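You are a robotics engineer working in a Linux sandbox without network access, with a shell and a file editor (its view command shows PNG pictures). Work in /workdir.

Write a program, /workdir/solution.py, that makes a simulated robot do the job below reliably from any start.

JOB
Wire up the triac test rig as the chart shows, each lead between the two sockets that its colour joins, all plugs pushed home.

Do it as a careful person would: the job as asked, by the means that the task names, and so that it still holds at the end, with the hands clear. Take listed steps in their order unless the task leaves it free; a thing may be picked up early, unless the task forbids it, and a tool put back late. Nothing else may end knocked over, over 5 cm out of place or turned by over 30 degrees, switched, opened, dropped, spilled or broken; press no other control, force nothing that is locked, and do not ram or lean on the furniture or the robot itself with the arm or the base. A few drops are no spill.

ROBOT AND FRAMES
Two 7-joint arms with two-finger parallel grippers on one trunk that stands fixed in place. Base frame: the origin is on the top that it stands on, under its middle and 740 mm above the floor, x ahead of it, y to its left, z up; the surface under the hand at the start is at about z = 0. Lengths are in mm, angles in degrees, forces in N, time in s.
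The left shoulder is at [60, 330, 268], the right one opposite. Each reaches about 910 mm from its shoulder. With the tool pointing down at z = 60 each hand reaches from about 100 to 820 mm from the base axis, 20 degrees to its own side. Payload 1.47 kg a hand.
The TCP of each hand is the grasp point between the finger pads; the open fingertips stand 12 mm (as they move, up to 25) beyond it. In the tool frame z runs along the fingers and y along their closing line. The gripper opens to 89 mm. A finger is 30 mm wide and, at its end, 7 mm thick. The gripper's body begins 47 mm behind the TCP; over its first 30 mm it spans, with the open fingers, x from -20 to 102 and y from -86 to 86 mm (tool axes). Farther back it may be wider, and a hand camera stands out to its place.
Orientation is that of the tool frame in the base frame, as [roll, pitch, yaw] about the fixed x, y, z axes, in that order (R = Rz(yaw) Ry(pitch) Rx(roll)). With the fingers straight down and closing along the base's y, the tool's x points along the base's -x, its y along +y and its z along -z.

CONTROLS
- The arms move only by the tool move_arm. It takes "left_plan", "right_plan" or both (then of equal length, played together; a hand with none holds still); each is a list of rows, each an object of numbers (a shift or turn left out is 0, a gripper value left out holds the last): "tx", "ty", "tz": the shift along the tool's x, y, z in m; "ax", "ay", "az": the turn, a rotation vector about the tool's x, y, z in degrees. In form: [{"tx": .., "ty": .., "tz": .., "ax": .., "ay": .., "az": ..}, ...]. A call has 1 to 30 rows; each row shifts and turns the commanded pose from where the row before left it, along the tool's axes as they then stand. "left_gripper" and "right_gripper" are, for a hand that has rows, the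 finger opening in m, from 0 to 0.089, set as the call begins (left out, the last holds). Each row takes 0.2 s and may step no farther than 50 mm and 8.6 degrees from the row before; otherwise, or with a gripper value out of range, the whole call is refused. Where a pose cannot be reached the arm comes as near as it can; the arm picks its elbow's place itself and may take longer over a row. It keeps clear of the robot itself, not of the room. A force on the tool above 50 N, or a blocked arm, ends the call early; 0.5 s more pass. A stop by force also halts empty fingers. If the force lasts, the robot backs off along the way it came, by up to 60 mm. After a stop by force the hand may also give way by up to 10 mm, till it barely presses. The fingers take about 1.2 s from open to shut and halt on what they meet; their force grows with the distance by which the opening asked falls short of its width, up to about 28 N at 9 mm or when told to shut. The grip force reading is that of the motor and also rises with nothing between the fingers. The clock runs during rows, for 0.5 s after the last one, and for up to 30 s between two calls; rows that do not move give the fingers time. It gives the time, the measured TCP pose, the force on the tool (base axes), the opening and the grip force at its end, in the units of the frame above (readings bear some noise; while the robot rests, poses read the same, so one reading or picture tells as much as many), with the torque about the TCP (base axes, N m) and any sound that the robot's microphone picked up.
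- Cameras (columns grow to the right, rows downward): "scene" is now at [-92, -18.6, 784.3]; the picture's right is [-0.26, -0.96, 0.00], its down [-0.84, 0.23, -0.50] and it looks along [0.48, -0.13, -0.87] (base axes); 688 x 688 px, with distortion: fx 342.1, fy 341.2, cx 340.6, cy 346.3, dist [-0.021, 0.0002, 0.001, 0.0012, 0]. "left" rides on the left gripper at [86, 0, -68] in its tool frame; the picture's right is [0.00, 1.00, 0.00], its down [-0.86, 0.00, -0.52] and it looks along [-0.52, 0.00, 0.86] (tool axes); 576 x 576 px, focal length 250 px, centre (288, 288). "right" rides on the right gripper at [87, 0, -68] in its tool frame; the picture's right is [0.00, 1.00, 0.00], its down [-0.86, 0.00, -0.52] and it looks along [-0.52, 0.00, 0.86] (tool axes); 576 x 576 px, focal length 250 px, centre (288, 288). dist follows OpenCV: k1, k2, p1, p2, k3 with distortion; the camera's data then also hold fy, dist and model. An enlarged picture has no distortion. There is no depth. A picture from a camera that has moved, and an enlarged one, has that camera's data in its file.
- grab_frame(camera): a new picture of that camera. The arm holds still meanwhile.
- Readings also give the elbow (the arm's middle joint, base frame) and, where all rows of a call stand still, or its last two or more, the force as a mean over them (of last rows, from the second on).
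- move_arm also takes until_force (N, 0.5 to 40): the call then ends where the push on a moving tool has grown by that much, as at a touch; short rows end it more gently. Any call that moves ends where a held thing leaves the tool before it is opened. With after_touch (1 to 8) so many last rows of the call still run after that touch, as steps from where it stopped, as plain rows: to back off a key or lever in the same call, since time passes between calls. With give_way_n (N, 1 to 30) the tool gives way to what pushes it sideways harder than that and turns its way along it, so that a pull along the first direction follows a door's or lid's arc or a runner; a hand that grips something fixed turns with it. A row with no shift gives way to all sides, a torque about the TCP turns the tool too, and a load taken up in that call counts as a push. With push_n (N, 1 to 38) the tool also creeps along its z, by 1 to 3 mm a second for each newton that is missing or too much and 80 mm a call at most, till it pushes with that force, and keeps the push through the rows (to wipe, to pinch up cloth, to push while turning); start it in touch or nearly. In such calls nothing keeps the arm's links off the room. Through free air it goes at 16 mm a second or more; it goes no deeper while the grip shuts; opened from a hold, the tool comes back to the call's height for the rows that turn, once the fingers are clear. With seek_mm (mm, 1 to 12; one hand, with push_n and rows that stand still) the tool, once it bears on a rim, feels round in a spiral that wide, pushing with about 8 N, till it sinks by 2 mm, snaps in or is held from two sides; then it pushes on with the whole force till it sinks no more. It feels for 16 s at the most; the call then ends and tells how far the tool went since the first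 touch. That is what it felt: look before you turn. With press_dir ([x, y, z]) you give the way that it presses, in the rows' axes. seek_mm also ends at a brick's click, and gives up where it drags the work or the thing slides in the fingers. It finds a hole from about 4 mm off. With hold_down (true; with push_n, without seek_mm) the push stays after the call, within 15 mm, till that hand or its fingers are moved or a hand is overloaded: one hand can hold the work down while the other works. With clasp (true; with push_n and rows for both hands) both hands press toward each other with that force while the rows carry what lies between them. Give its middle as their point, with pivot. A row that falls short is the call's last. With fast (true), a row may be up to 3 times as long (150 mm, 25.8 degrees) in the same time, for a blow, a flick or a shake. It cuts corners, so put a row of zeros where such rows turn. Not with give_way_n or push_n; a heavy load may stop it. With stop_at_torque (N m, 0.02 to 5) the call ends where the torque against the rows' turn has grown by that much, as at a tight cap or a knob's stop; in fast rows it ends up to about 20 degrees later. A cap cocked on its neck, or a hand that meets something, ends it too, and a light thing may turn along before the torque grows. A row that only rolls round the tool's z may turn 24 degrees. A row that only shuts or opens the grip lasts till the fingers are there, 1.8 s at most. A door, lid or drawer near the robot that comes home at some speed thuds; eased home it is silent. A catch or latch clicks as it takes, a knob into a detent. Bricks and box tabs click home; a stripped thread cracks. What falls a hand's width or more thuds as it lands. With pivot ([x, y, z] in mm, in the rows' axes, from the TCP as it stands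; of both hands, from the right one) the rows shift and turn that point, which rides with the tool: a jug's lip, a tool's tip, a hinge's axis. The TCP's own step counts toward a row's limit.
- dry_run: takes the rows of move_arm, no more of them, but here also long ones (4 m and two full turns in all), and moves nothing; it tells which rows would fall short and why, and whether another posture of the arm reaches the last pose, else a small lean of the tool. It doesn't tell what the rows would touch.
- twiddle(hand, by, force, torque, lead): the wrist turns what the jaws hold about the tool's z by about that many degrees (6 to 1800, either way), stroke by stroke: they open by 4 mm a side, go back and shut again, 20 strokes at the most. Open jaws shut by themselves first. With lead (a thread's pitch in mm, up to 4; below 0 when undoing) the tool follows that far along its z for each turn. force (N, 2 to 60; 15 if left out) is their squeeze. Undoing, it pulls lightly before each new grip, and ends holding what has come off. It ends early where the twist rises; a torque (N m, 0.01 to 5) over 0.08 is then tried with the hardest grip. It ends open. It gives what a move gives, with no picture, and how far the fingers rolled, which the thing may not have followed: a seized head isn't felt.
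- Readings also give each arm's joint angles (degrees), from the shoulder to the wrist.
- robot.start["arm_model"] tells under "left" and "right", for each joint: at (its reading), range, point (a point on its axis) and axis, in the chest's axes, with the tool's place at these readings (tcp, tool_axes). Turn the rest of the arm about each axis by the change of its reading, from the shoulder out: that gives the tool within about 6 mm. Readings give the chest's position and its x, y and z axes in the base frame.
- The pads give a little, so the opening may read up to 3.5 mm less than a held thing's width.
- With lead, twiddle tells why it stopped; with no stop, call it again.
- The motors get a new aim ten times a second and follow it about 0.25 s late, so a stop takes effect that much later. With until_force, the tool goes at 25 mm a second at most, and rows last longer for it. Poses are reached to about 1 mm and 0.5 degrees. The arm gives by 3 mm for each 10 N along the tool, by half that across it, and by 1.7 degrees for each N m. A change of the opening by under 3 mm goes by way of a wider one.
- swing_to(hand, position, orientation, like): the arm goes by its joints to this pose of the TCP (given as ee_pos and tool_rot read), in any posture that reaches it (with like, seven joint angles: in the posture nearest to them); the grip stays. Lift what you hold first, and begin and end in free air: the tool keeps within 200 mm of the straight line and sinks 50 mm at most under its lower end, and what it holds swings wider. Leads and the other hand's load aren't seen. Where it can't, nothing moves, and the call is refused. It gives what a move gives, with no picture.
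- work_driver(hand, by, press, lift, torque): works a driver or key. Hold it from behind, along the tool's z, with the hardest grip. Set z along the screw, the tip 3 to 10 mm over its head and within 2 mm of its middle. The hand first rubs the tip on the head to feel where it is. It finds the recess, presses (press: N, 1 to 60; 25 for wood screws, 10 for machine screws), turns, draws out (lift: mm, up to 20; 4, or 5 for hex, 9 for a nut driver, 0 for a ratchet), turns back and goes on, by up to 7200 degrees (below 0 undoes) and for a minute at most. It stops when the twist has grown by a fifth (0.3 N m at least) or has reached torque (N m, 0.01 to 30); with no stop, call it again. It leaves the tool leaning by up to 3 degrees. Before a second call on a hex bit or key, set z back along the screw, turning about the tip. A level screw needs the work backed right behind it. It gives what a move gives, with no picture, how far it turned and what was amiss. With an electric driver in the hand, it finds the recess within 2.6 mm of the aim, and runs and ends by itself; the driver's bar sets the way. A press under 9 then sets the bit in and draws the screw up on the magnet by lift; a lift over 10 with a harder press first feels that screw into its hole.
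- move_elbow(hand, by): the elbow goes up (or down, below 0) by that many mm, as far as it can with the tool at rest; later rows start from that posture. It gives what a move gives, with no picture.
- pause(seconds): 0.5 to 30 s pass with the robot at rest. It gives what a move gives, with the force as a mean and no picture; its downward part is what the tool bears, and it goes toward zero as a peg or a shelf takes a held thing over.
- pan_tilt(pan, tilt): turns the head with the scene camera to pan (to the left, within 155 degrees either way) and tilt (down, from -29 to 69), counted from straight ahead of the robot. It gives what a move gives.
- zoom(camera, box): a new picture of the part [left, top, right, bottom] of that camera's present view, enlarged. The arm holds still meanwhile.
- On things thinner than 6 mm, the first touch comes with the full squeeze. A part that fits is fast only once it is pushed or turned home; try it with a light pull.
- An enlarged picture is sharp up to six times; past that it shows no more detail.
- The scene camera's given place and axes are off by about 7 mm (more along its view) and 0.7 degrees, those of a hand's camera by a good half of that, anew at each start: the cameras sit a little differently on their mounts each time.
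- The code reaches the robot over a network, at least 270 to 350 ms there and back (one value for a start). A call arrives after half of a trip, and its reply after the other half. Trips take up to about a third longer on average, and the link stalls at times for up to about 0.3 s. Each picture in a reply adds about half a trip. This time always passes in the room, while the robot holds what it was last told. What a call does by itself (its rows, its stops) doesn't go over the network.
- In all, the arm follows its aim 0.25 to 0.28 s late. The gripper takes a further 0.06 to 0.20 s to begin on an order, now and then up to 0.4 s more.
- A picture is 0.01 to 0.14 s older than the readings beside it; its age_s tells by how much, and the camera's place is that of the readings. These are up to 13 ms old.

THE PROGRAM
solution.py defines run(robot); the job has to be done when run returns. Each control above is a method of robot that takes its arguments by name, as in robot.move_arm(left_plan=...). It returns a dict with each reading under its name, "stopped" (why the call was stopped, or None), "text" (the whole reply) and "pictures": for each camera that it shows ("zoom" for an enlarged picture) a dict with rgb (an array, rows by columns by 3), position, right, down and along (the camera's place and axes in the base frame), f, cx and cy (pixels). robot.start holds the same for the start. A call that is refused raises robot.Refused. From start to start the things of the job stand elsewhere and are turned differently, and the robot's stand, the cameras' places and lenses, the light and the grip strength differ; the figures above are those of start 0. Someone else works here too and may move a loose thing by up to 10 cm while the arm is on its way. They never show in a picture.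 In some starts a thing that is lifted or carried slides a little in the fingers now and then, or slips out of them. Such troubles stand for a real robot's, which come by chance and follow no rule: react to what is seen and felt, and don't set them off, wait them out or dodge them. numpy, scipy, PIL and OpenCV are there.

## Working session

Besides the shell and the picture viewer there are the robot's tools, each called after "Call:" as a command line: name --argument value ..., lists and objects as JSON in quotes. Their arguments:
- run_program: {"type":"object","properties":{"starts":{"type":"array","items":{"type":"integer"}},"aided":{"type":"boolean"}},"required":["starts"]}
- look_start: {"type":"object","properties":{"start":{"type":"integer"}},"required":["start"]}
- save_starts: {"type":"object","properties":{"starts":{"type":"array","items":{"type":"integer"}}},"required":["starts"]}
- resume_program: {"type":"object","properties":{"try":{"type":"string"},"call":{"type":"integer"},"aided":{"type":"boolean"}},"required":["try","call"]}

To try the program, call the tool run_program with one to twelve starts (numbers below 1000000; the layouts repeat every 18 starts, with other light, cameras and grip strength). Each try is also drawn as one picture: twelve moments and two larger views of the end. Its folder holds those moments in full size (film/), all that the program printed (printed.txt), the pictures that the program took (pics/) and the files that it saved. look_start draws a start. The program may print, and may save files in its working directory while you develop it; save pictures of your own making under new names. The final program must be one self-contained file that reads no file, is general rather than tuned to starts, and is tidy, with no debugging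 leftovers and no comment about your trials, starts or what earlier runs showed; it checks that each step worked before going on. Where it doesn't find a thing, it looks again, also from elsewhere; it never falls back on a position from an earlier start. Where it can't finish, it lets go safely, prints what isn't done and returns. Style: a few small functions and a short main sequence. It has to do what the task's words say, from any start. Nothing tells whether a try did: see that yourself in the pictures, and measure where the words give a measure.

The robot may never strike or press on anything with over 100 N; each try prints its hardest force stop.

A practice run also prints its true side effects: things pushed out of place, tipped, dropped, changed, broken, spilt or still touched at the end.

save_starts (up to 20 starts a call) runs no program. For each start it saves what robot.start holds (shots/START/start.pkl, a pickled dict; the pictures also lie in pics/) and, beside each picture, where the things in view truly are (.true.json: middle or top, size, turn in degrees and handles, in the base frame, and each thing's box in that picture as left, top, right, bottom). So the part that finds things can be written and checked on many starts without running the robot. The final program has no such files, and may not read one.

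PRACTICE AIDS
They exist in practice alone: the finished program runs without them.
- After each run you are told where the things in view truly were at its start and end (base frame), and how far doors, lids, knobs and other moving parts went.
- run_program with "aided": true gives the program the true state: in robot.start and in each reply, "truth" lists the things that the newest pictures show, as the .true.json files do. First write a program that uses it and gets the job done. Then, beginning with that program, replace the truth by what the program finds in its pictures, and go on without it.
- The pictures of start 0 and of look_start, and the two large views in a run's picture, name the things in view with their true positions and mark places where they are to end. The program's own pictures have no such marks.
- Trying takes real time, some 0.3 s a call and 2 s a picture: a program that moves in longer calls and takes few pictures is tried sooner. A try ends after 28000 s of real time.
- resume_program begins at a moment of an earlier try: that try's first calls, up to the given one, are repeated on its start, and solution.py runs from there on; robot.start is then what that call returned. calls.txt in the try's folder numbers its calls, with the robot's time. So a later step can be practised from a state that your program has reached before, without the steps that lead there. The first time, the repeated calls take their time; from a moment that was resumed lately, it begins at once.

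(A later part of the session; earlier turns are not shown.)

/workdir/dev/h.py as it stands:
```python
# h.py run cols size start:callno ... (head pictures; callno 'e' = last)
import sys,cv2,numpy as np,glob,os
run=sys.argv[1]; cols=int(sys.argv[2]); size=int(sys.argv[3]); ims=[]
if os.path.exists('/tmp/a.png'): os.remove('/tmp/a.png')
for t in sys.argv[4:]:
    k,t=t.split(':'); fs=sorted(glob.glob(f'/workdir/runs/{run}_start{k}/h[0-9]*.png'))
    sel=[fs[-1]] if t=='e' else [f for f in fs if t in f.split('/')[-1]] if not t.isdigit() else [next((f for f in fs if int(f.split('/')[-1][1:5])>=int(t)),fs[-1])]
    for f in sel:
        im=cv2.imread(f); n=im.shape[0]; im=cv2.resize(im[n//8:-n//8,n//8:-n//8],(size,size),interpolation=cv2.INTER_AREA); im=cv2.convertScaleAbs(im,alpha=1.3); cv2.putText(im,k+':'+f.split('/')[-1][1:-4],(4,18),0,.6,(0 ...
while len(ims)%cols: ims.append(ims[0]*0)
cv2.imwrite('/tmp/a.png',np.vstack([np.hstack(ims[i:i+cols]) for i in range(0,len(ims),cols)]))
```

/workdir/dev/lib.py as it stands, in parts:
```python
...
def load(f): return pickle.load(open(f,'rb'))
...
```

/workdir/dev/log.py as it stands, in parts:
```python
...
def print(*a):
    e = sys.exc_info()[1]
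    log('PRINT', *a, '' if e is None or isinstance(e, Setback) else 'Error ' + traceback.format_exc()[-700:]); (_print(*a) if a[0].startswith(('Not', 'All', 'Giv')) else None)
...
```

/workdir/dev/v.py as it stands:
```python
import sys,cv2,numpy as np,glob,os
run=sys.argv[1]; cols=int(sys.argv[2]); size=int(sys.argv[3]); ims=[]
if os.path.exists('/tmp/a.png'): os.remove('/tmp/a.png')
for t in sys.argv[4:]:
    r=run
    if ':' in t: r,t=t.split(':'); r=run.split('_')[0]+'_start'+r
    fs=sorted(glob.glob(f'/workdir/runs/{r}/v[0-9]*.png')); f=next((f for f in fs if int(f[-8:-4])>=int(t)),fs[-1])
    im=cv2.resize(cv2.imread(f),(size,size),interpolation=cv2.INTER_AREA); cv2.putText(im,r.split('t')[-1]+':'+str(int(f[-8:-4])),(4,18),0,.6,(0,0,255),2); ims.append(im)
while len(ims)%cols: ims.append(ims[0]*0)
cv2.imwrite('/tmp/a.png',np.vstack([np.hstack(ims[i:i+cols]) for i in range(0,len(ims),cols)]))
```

```bash
cd /workdir; sed -n '/LEAD blue/,$p' runs/031_start105/log.txt | head -40 | cut -c1-220; python dev/v.py 031_start105 4 400 52 71 92 113 655 658 661 664 667 669 680 685; ls runs/031_start105/pics | head -5;  ls runs/031_start105/pics | wc -l
```

```text
[633 2068] LEAD blue []
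[635 2073]   glance [216.   20.8   0. ]
[641 2084]   plug blue [217.  20.   6.] h173 crowd 0.00 exp 1.00 ['0638', '0641'] err [-1.3 -0.5  0. ] tilt 90/90 yaw 83/83
[641 2084]   plug blue [222.  58.   6.] h173 crowd 0.00 exp 1.00 ['0638', '0641'] err [-0.9 -0.2  0. ] tilt 90/90 yaw 83/83
[644 2093]   PICK 0.2s left 76 ('[217.  20.   6.] h173', 'toolz', [0.0, 0.0, -1.0], 'shift 0 open 26', 'q', array([  70.,  -13.,   -7.,  151.,   -2.,   42., -122.]))
[649 2101]   gripped 11.9 27.7 F [ 0.  -0.4 -0.7] match [0.95] moved [ 0. -0.  0.] err [-1.3 -0.5  0. ] tilt 90/90 yaw 83/83
[649 2101]  CATCH right
[661 2142]   hanging [400. -21. 216.] h268 [0.95, 0.91, 0.85] ['0655', '0658', '0661'] err [ 0.3 -0.9  1.3] tilt 3/3 yaw 88/87
[661 2142]   plan 0.1s None [400. -21. 216.] h268 awk 10
[664 2148]   hanging [400. -21. 216.] h267 [0.9, 0.93, 0.9, 0.88] ['0655', '0658', '0661', '0664'] err [ 0.3 -0.8  1.4] tilt 3/3 yaw 87/87
[669 2160] PRINT The blue lead: the plug does not sit square in the fingers. 
[671 2168]  CATCH right
[683 2186]   hanging [401. -22. 216.] h268 [0.94, 0.95, 0.87] ['0677', '0680', '0683'] err [ 0.1 -1.1  0.9] tilt 3/3 yaw 88/87
[683 2186]   plan 0.1s None [401. -22. 216.] h268 awk 11
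[686 2191]   hanging [401. -22. 216.] h267 [0.88, 0.92, 0.89, 0.87] ['0677', '0680', '0683', '0686'] err [ 0.1 -1.   1. ] tilt 3/3 yaw 87/87
[691 2204] PRINT The blue lead: the plug does not sit square in the fingers. 
[693 2212]  CATCH right
[705 2230]   hanging [406. -18. 216.] h296 [0.95, 0.86, 0.93] ['0699', '0702', '0705'] err [-0.2 -0.6  0.9] tilt 2/2 yaw 26/27
[705 2230]   plan 0.1s None [406. -18. 216.] h296 awk 16
[708 2235]   hanging [406. -18. 216.] h297 [0.89, 0.9, 0.92, 0.88] ['0699', '0702', '0705', '0708'] err [-0.2 -0.6  1. ] tilt 2/2 yaw 27/27
[713 2248] PRINT The blue lead: the plug does not sit square in the fingers. 
[715 2256]  CATCH right
[726 2273]   hanging [406. -18. 216.] h296 [0.95, 0.87, 0.93] ['0720', '0723', '0726'] err [ 0.2 -0.7  0.5] tilt 2/2 yaw 26/27
[726 2273]   plan 0.1s None [406. -18. 216.] h296 awk 16
[729 2278]   hanging [406. -18. 216.] h297 [0.9, 0.9, 0.94, 0.89] ['0720', '0723', '0726', '0729'] err [ 0.2 -0.7  0.6] tilt 2/2 yaw 27/27
[734 2290] PRINT The blue lead: the plug does not sit square in the fingers. 
[736 2298]  CATCH right
[748 2317]   hanging [406. -19. 215.] h271 [0.95, 0.94, 0.89] ['0742', '0745', '0748'] err [-0.1 -0.4  0.5] tilt 2/3 yaw 1/88
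[748 2317]   plan 0.1s None [406. -19. 215.] h271 awk 11
[751 2322]   hanging [406. -19. 215.] h269 [0.89, 0.92, 0.9, 0.89] ['0742', '0745', '0748', '0751'] err [-0.2 -0.4  0.6] tilt 2/3 yaw 89/88
[756 2334] PRINT The blue lead: the plug does not sit square in the fingers. 
[758 2343]  CATCH right
[770 2360]   hanging [406. -19. 215.] h271 [0.94, 0.9, 0.87] ['0764', '0767', '0770'] err [-0.4 -0.4  0.7] tilt 2/3 yaw 1/88
[770 2360]   plan 0.1s None [406. -19. 215.] h271 awk 10
[773 2365]   hanging [406. -19. 215.] h270 [0.89, 0.92, 0.91, 0.88] ['0764', '0767', '0770', '0773'] err [-0.3 -0.5  0.8] tilt 2/3 yaw 90/88
[778 2378] PRINT The blue lead: the plug does not sit square in the fingers. 
[780 2386]  CATCH right
[792 2404]   hanging [406. -19. 215.] h271 [0.95, 0.92, 0.87] ['0786', '0789', '0792'] err [-0.4 -0.4  1. ] tilt 2/3 yaw 1/88
[792 2404]   plan 0.1s None [406. -19. 215.] h271 awk 10
[795 2409]   hanging [406. -19. 216.] h269 [0.88, 0.91, 0.9, 0.87] ['0786', '0789', '0792', '0795'] err [-0.6 -0.4  1.1] tilt 2/3 yaw 89/88
000_left.json
000_left.png
000_right.json
000_right.png
000_scene.json
356
```

View /tmp/a.png

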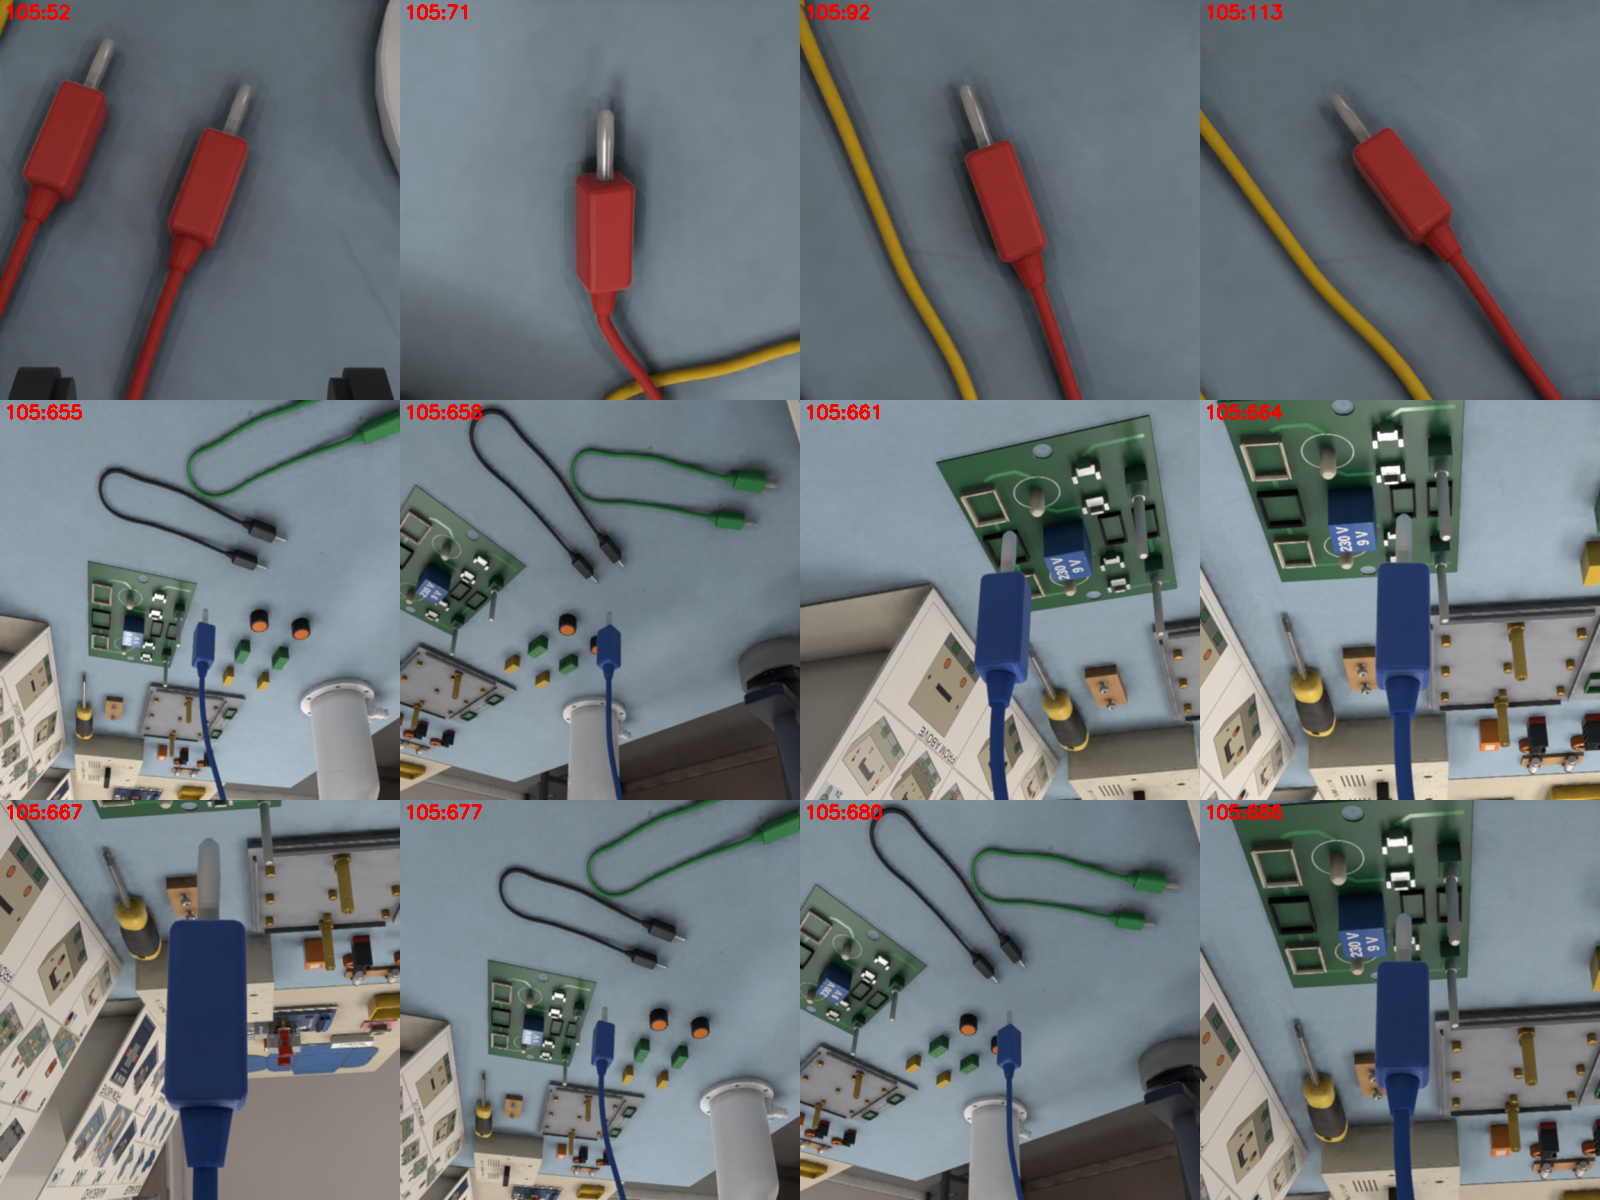

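```bash
cd /workdir; python - <<'EOF'
import cv2, numpy as np, glob
fs=sorted(glob.glob('runs/031_start105/film/*.png'))
ims=[cv2.imread(f) for f in fs]; print(ims[0].shape)
sel=[cv2.resize(ims[i],(800,int(800*ims[0].shape[0]/ims[0].shape[1]))) for i in (2,3,4,10)]
cv2.imwrite('/tmp/a.png',np.vstack([np.hstack(sel[:2]),np.hstack(sel[2:])]))
EOF
```

```text
(400, 640, 3)
```

View /tmp/a.png

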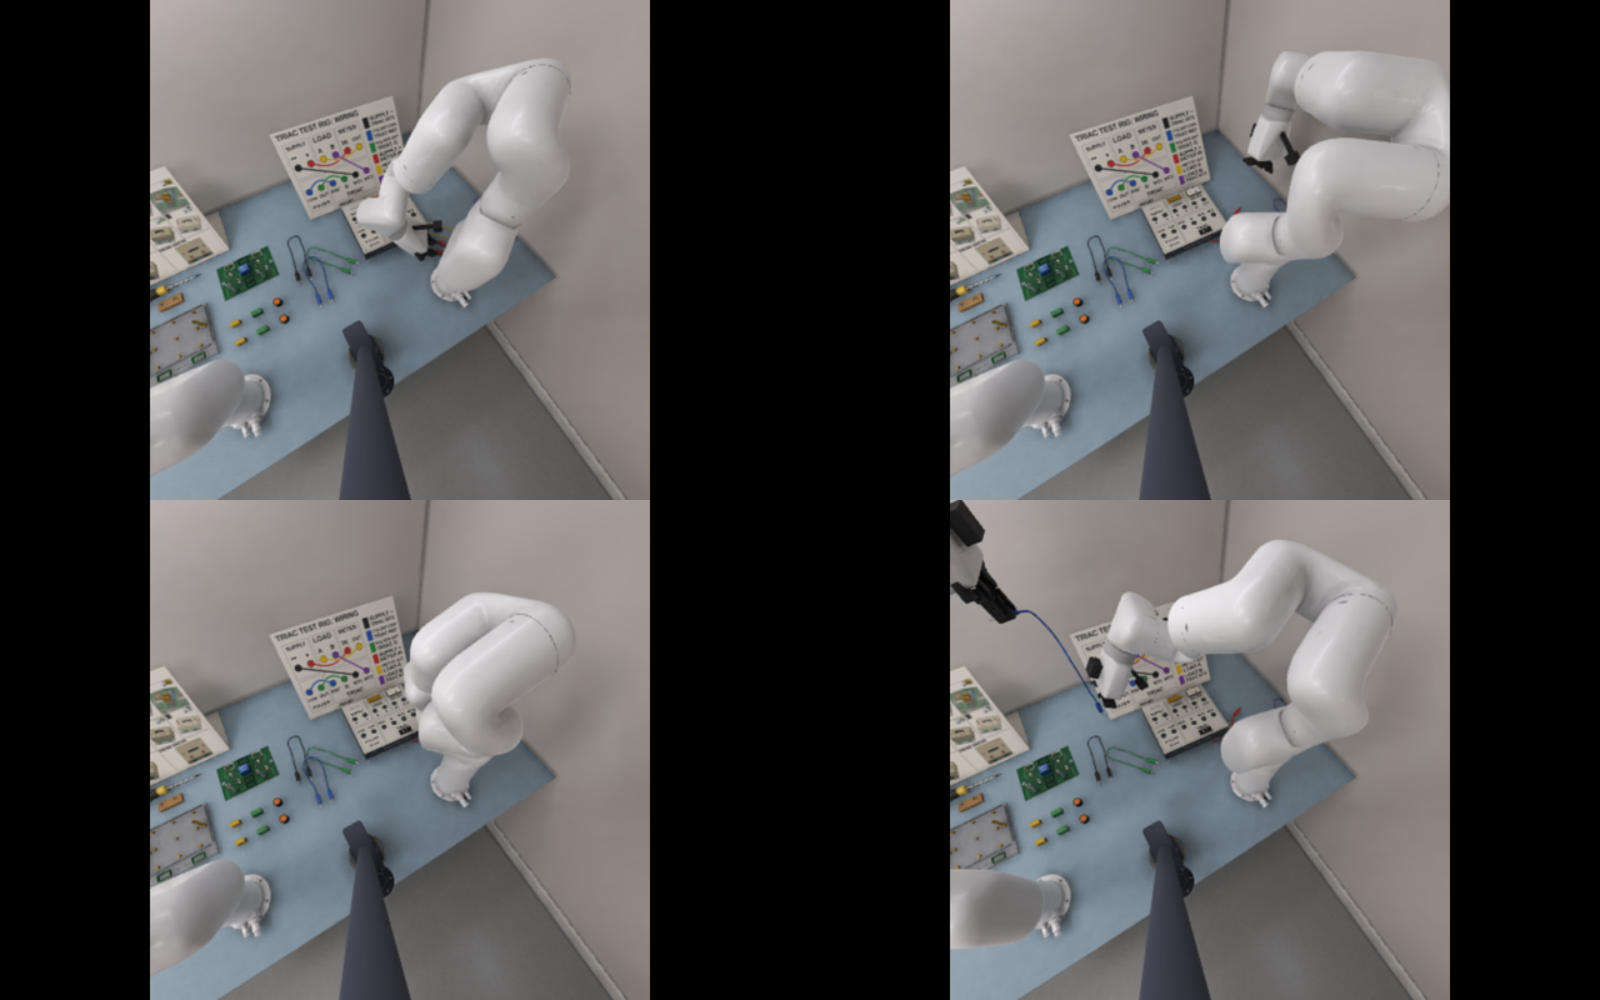

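```bash
cd /workdir
cat > /tmp/z.py <<'EOF'
import sys,glob,pickle,numpy as np
run,col=sys.argv[1:3]
last=None
for f in sorted(glob.glob(f'/workdir/runs/{run}/v[0-9]*.pkl')):
    t=pickle.load(open(f,'rb'))[4] or []
    s=[(np.round(x['centre'],1).tolist(),x.get('tilt'),x.get('yaw')) for x in t if x['name']==col+' plug' and 50<x['centre'][2]<100]
    if s and s!=last: print(f[-8:-4],s); last=s
EOF
python /tmp/z.py 031_start90 green; python /tmp/z.py 031_start101 green; for s in 90 91 95 101 106; do echo == $s; sed -n '/LEAD red/,/LEAD blue/p' runs/031_start$s/log.txt | grep -E "LEAD|  plug|PICK|seats|HANDOVER|CATCH" | cut -c1-150; done; python dev/h.py 031 4 400 90:357 90:382 90:441 90:e 101:405 101:428 101:446 101:e
```

```text
0359 [([341.0, -174.0, 86.0], 1, 14.0), ([335.0, -99.0, 85.0], 0, 175.0)]
0369 [([341.0, -174.0, 86.0], 1, 14.0), ([336.0, -99.0, 58.0], 0, 175.0)]
0385 [([343.0, -175.0, 59.0], 2, 13.0), ([336.0, -99.0, 58.0], 0, 175.0)]
0443 [([342.0, -175.0, 59.0], 1, 13.0), ([336.0, -99.0, 58.0], 0, 175.0)]
0453 [([342.0, -175.0, 59.0], 1, 13.0), ([337.0, -99.0, 58.0], 0, 174.0)]
0551 [([342.0, -175.0, 60.0], 1, 20.0), ([337.0, -99.0, 58.0], 0, 174.0)]
0407 [([303.0, -121.0, 86.0], 1, 18.0), ([306.0, -47.0, 87.0], 0, 159.0)]
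0417 [([303.0, -121.0, 86.0], 1, 18.0), ([306.0, -48.0, 58.0], 1, 158.0)]
0427 [([303.0, -125.0, 60.0], 1, 18.0), ([306.0, -48.0, 58.0], 1, 158.0)]
0449 [([303.0, -124.0, 60.0], 2, 18.0), ([305.0, -48.0, 58.0], 0, 158.0)]
0507 [([302.0, -124.0, 60.0], 2, 18.0), ([305.0, -48.0, 58.0], 0, 158.0)]
0515 [([302.0, -124.0, 60.0], 2, 17.0), ([305.0, -48.0, 58.0], 0, 158.0)]
0534 [([303.0, -124.0, 61.0], 2, 17.0), ([305.0, -48.0, 58.0], 0, 158.0)]
0689 [([303.0, -124.0, 61.0], 2, 17.0), ([305.0, -48.0, 58.0], 0, 157.0)]
== 90
[42 76] LEAD red []
[50 97]   plug red [ 197. -313.    6.] h181 crowd 0.00 exp 1.00 ['0047', '0050'] err [ 1.  -0.7  0. ] tilt 90/90 yaw 1/1
[50 97]   plug red [ 196. -275.    6.] h181 crowd 0.01 exp 1.00 ['0047', '0050'] err [ 0.6 -0.6  0. ] tilt 90/90 yaw 1/1
[53 106]   PICK 0.6s right 58 ('[ 197. -313.    6.] h181', 'toolz', [0.42, 0.0, -0.91], 'shift 0 open 26', 'q', array([  8., -25.,  -4., 160.,  -0.,  
[58 114]  CATCH left
[78 171]  HANDOVER right
[81 179]  CATCH right
[99 209]   seats 0.6s bow 50 ['[410. -93.  62.] h104', '[ 418. -206.   62.] h264']
[125 282] LEAD yellow [1, 4]
[134 303]   plug yellow [ 260. -429.    6.] h187 crowd 0.00 exp 0.34 ['0131', '0134'] err [ 1.5 -0.6  0. ] tilt 90/90 yaw 7/6
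[134 303]   plug yellow [ 254. -391.    6.] h185 crowd 0.12 exp 0.67 ['0131', '0134'] err [ 1.1 -0.9  0. ] tilt 90/90 yaw 5/5
[137 314]   PICK 1.9s right 77 ('[ 254. -391.    6.] h185', 'toolz', [0.42, 0.0, -0.91], 'shift 0 open 26', 'q', array([-62., -21.,  53., 149.,   9., 
[142 321]  CATCH left
[162 378]  HANDOVER right
[165 387]  CATCH right
[183 415]   seats 0.7s bow 50 ['[ 413. -131.   62.] h104', '[ 421. -244.   62.] h264']
[211 495] LEAD blue [1, 2, 4, 5]
== 91
[42 76] LEAD red []
[50 95]   plug red [ 263. -251.    6.] h203 crowd 0.01 exp 0.45 ['0047', '0050'] err [-0.3 -1.2  0. ] tilt 90/90 yaw 23/23
[50 95]   plug red [ 278. -287.    6.] h203 crowd 0.18 exp 0.52 ['0047', '0050'] err [-0.6 -0.7  0. ] tilt 90/90 yaw 23/23
[53 105]   PICK 0.9s right 49 ('[ 278. -287.    6.] h203', 'toolz', [0.42, 0.0, -0.91], 'shift 0 open 26', 'q', array([-41., -14.,  56., 144.,   7.,  
[58 112]  CATCH left
[78 167]  HANDOVER right
[81 175]  CATCH right
[100 207]   seats 1.5s bow 50 ['[399. -42.  62.] h97', '[ 393. -156.   62.] h257']
[126 270] LEAD yellow [1, 4]
[135 296]   plug yellow [ 170. -324.    6.] h202 crowd 0.00 exp 1.00 ['0132', '0135'] err [-1.1 -0.8  0. ] tilt 90/90 yaw 22/21
[135 296]   plug yellow [ 157. -289.    6.] h201 crowd 0.07 exp 1.00 ['0132', '0135'] err [-0.5 -1.5  0. ] tilt 90/90 yaw 21/21
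[139 314]   PICK 1.1s right 69 ('[ 170. -324.    6.] h202', 'toolz', [0.85, 0.0, -0.53], 'shift 0 open 26', 'q', array([ 82.,  42., -66., 132.,  20., 
[144 321]  CATCH left
[164 378]  HANDOVER right
[167 386]  CATCH right
[199 434]   seats 2.3s bow 50 ['[397. -80.  62.] h97', '[ 392. -194.   62.] h257']
[223 490] LEAD blue [1, 2, 4, 5]
== 95
[46 84] LEAD red []
[54 108]   plug red [ 172. -218.    6.] h210 crowd 0.00 exp 0.44 ['0051', '0054'] err [-2.5 -0.6  0. ] tilt 90/90 yaw 30/30
[54 108]   plug red [ 191. -251.    6.] h210 crowd 0.00 exp 0.42 ['0051', '0054'] err [-2.6 -0.6  0. ] tilt 90/90 yaw 30/30
[57 122]   PICK 1.7s right 56 ('[ 191. -251.    6.] h210', 'toolz', [0.4, 0.14, -0.91], 'shift 0 open 34', 'q', array([ -7., -32.,  48., 157.,  16.,  
[62 130]  CATCH left
[82 187]  HANDOVER right
[86 197]  CATCH right
[104 224]   seats 0.6s bow 50 ['[413. -95.  62.] h103', '[ 418. -209.   62.] h263']
[190 386]  HANDOVER left
[193 395]  CATCH left
[214 442]   seats 4.6s bow 50 ['[413. -95.  62.] h123', '[ 418. -209.   62.] h243']
[242 511] LEAD yellow [1, 4]
[251 534]   plug yellow [ 208. -413.    6.] h190 crowd 0.00 exp 0.99 ['0248', '0251'] err [-1.8 -1.4  0. ] tilt 90/90 yaw 10/10
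[251 534]   plug yellow [ 202. -375.    6.] h190 crowd 0.03 exp 0.99 ['0248', '0251'] err [-2.5 -0.7  0. ] tilt 90/90 yaw 10/10
[254 543]   PICK 1.2s right 75 ('[ 208. -413.    6.] h190', 'toolz', [0.42, 0.0, -0.91], 'shift 0 open 26', 'q', array([-52., -28.,  42., 158.,   8., 
[259 550]  CATCH left
[279 609]  HANDOVER right
[282 617]  CATCH right
[300 644]   seats 0.6s bow 50 ['[ 415. -133.   62.] h103', '[ 420. -247.   62.] h263']
[326 717] LEAD blue [1, 2, 4, 5]
== 101
[42 74] LEAD red []
[50 94]   plug red [ 168. -220.    6.] h160 crowd 0.00 exp 1.00 ['0047', '0050'] err [ 0.1 -0.5  0. ] tilt 90/90 yaw 70/70
[50 94]   plug red [ 181. -184.    6.] h160 crowd 0.00 exp 1.00 ['0047', '0050'] err [-1.  -0.7  0. ] tilt 90/90 yaw 70/70
[54 110]   PICK 1.2s right 53 ('[ 181. -184.    6.] h160', 'toolz', [0.42, 0.0, -0.91], 'shift 0 open 26', 'q', array([  -4.,  -29.,   26.,  161.,   2
[59 117]  CATCH left
[79 174]  HANDOVER right
[82 183]  CATCH right
[101 211]   seats 1.4s bow 50 ['[381. -50.  62.] h98', '[ 377. -164.   62.] h258']
[129 274] LEAD yellow [1, 4]
[139 296]   plug yellow [ 195. -327.    6.] h153 crowd 0.00 exp 0.31 ['0136', '0139'] err [-0.2 -0.   0. ] tilt 90/90 yaw 63/63
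[139 296]   plug yellow [ 213. -291.    6.] h156 crowd 0.01 exp 0.65 ['0136', '0139'] err [-1.  -0.5  0. ] tilt 90/90 yaw 66/66
[143 307]   PICK 0.7s right 72 ('[ 213. -291.    6.] h156', 'toolz', [0.42, 0.0, -0.91], 'shift 0 open 26', 'q', array([-34., -28.,  32., 159.,  22., 
[148 314]  CATCH left
[169 370]  HANDOVER right
[172 378]  CATCH right
[191 410]   seats 1.4s bow 50 ['[379. -88.  62.] h98', '[ 375. -202.   62.] h258']
[215 465] LEAD blue [1, 2, 4, 5]
== 106
[42 75] LEAD red []
[50 95]   plug red [ 227. -283.    6.] h199 crowd 0.00 exp 1.00 ['0047', '0050'] err [-0.4 -0.1  0. ] tilt 90/90 yaw 19/19
[50 95]   plug red [ 215. -248.    6.] h199 crowd 0.01 exp 1.00 ['0047', '0050'] err [ 0.1 -0.2  0. ] tilt 90/90 yaw 19/19
[53 105]   PICK 0.8s right 57 ('[ 227. -283.    6.] h199', 'toolz', [0.42, 0.0, -0.91], 'shift 0 open 26', 'q', array([-27., -23.,  44., 153.,  14.,  
[58 112]  CATCH left
[78 168]  HANDOVER right
[81 176]  CATCH right
[100 209]   seats 1.5s bow 50 ['[421. -47.  62.] h99', '[ 419. -161.   62.] h259']
[124 264] LEAD yellow [1, 4]
[133 284]   plug yellow [ 384. -351.    6.] h193 crowd 0.00 exp 0.97 ['0130', '0133'] err [0.2 0.4 0. ] tilt 90/90 yaw 13/13
[133 284]   plug yellow [ 375. -314.    6.] h193 crowd 0.06 exp 0.97 ['0130', '0133'] err [-0.3  0.6  0. ] tilt 90/90 yaw 13/13
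[136 292]   PICK 0.2s right 69 ('[ 384. -351.    6.] h193', 'toolz', [0.0, 0.0, -1.0], 'shift 0 open 26', 'q', array([-46., -24.,  43., 154.,  23.,  4
[141 299]  CATCH left
[161 355]  HANDOVER right
[164 362]  CATCH right
[183 391]   seats 1.1s bow 50 ['[420. -85.  62.] h99', '[ 419. -199.   62.] h259']
[207 446] LEAD blue [1, 2, 4, 5]
```

View /tmp/a.png

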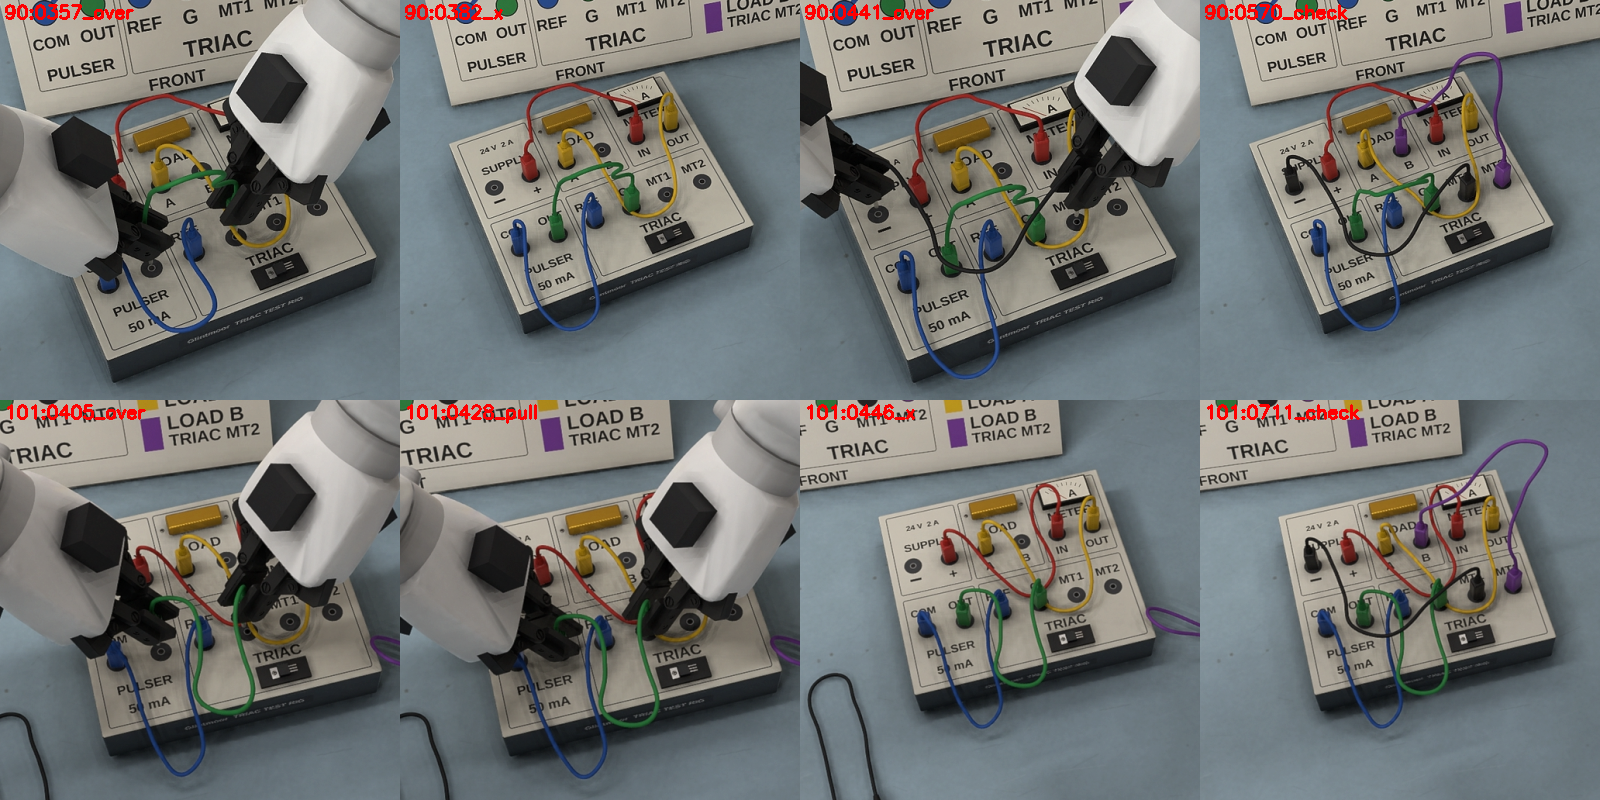

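```bash
cd /workdir; python dev/v.py 031_start101 3 520 407 417 427 90:369 90:453 90:551
```

```text
(no output)
```

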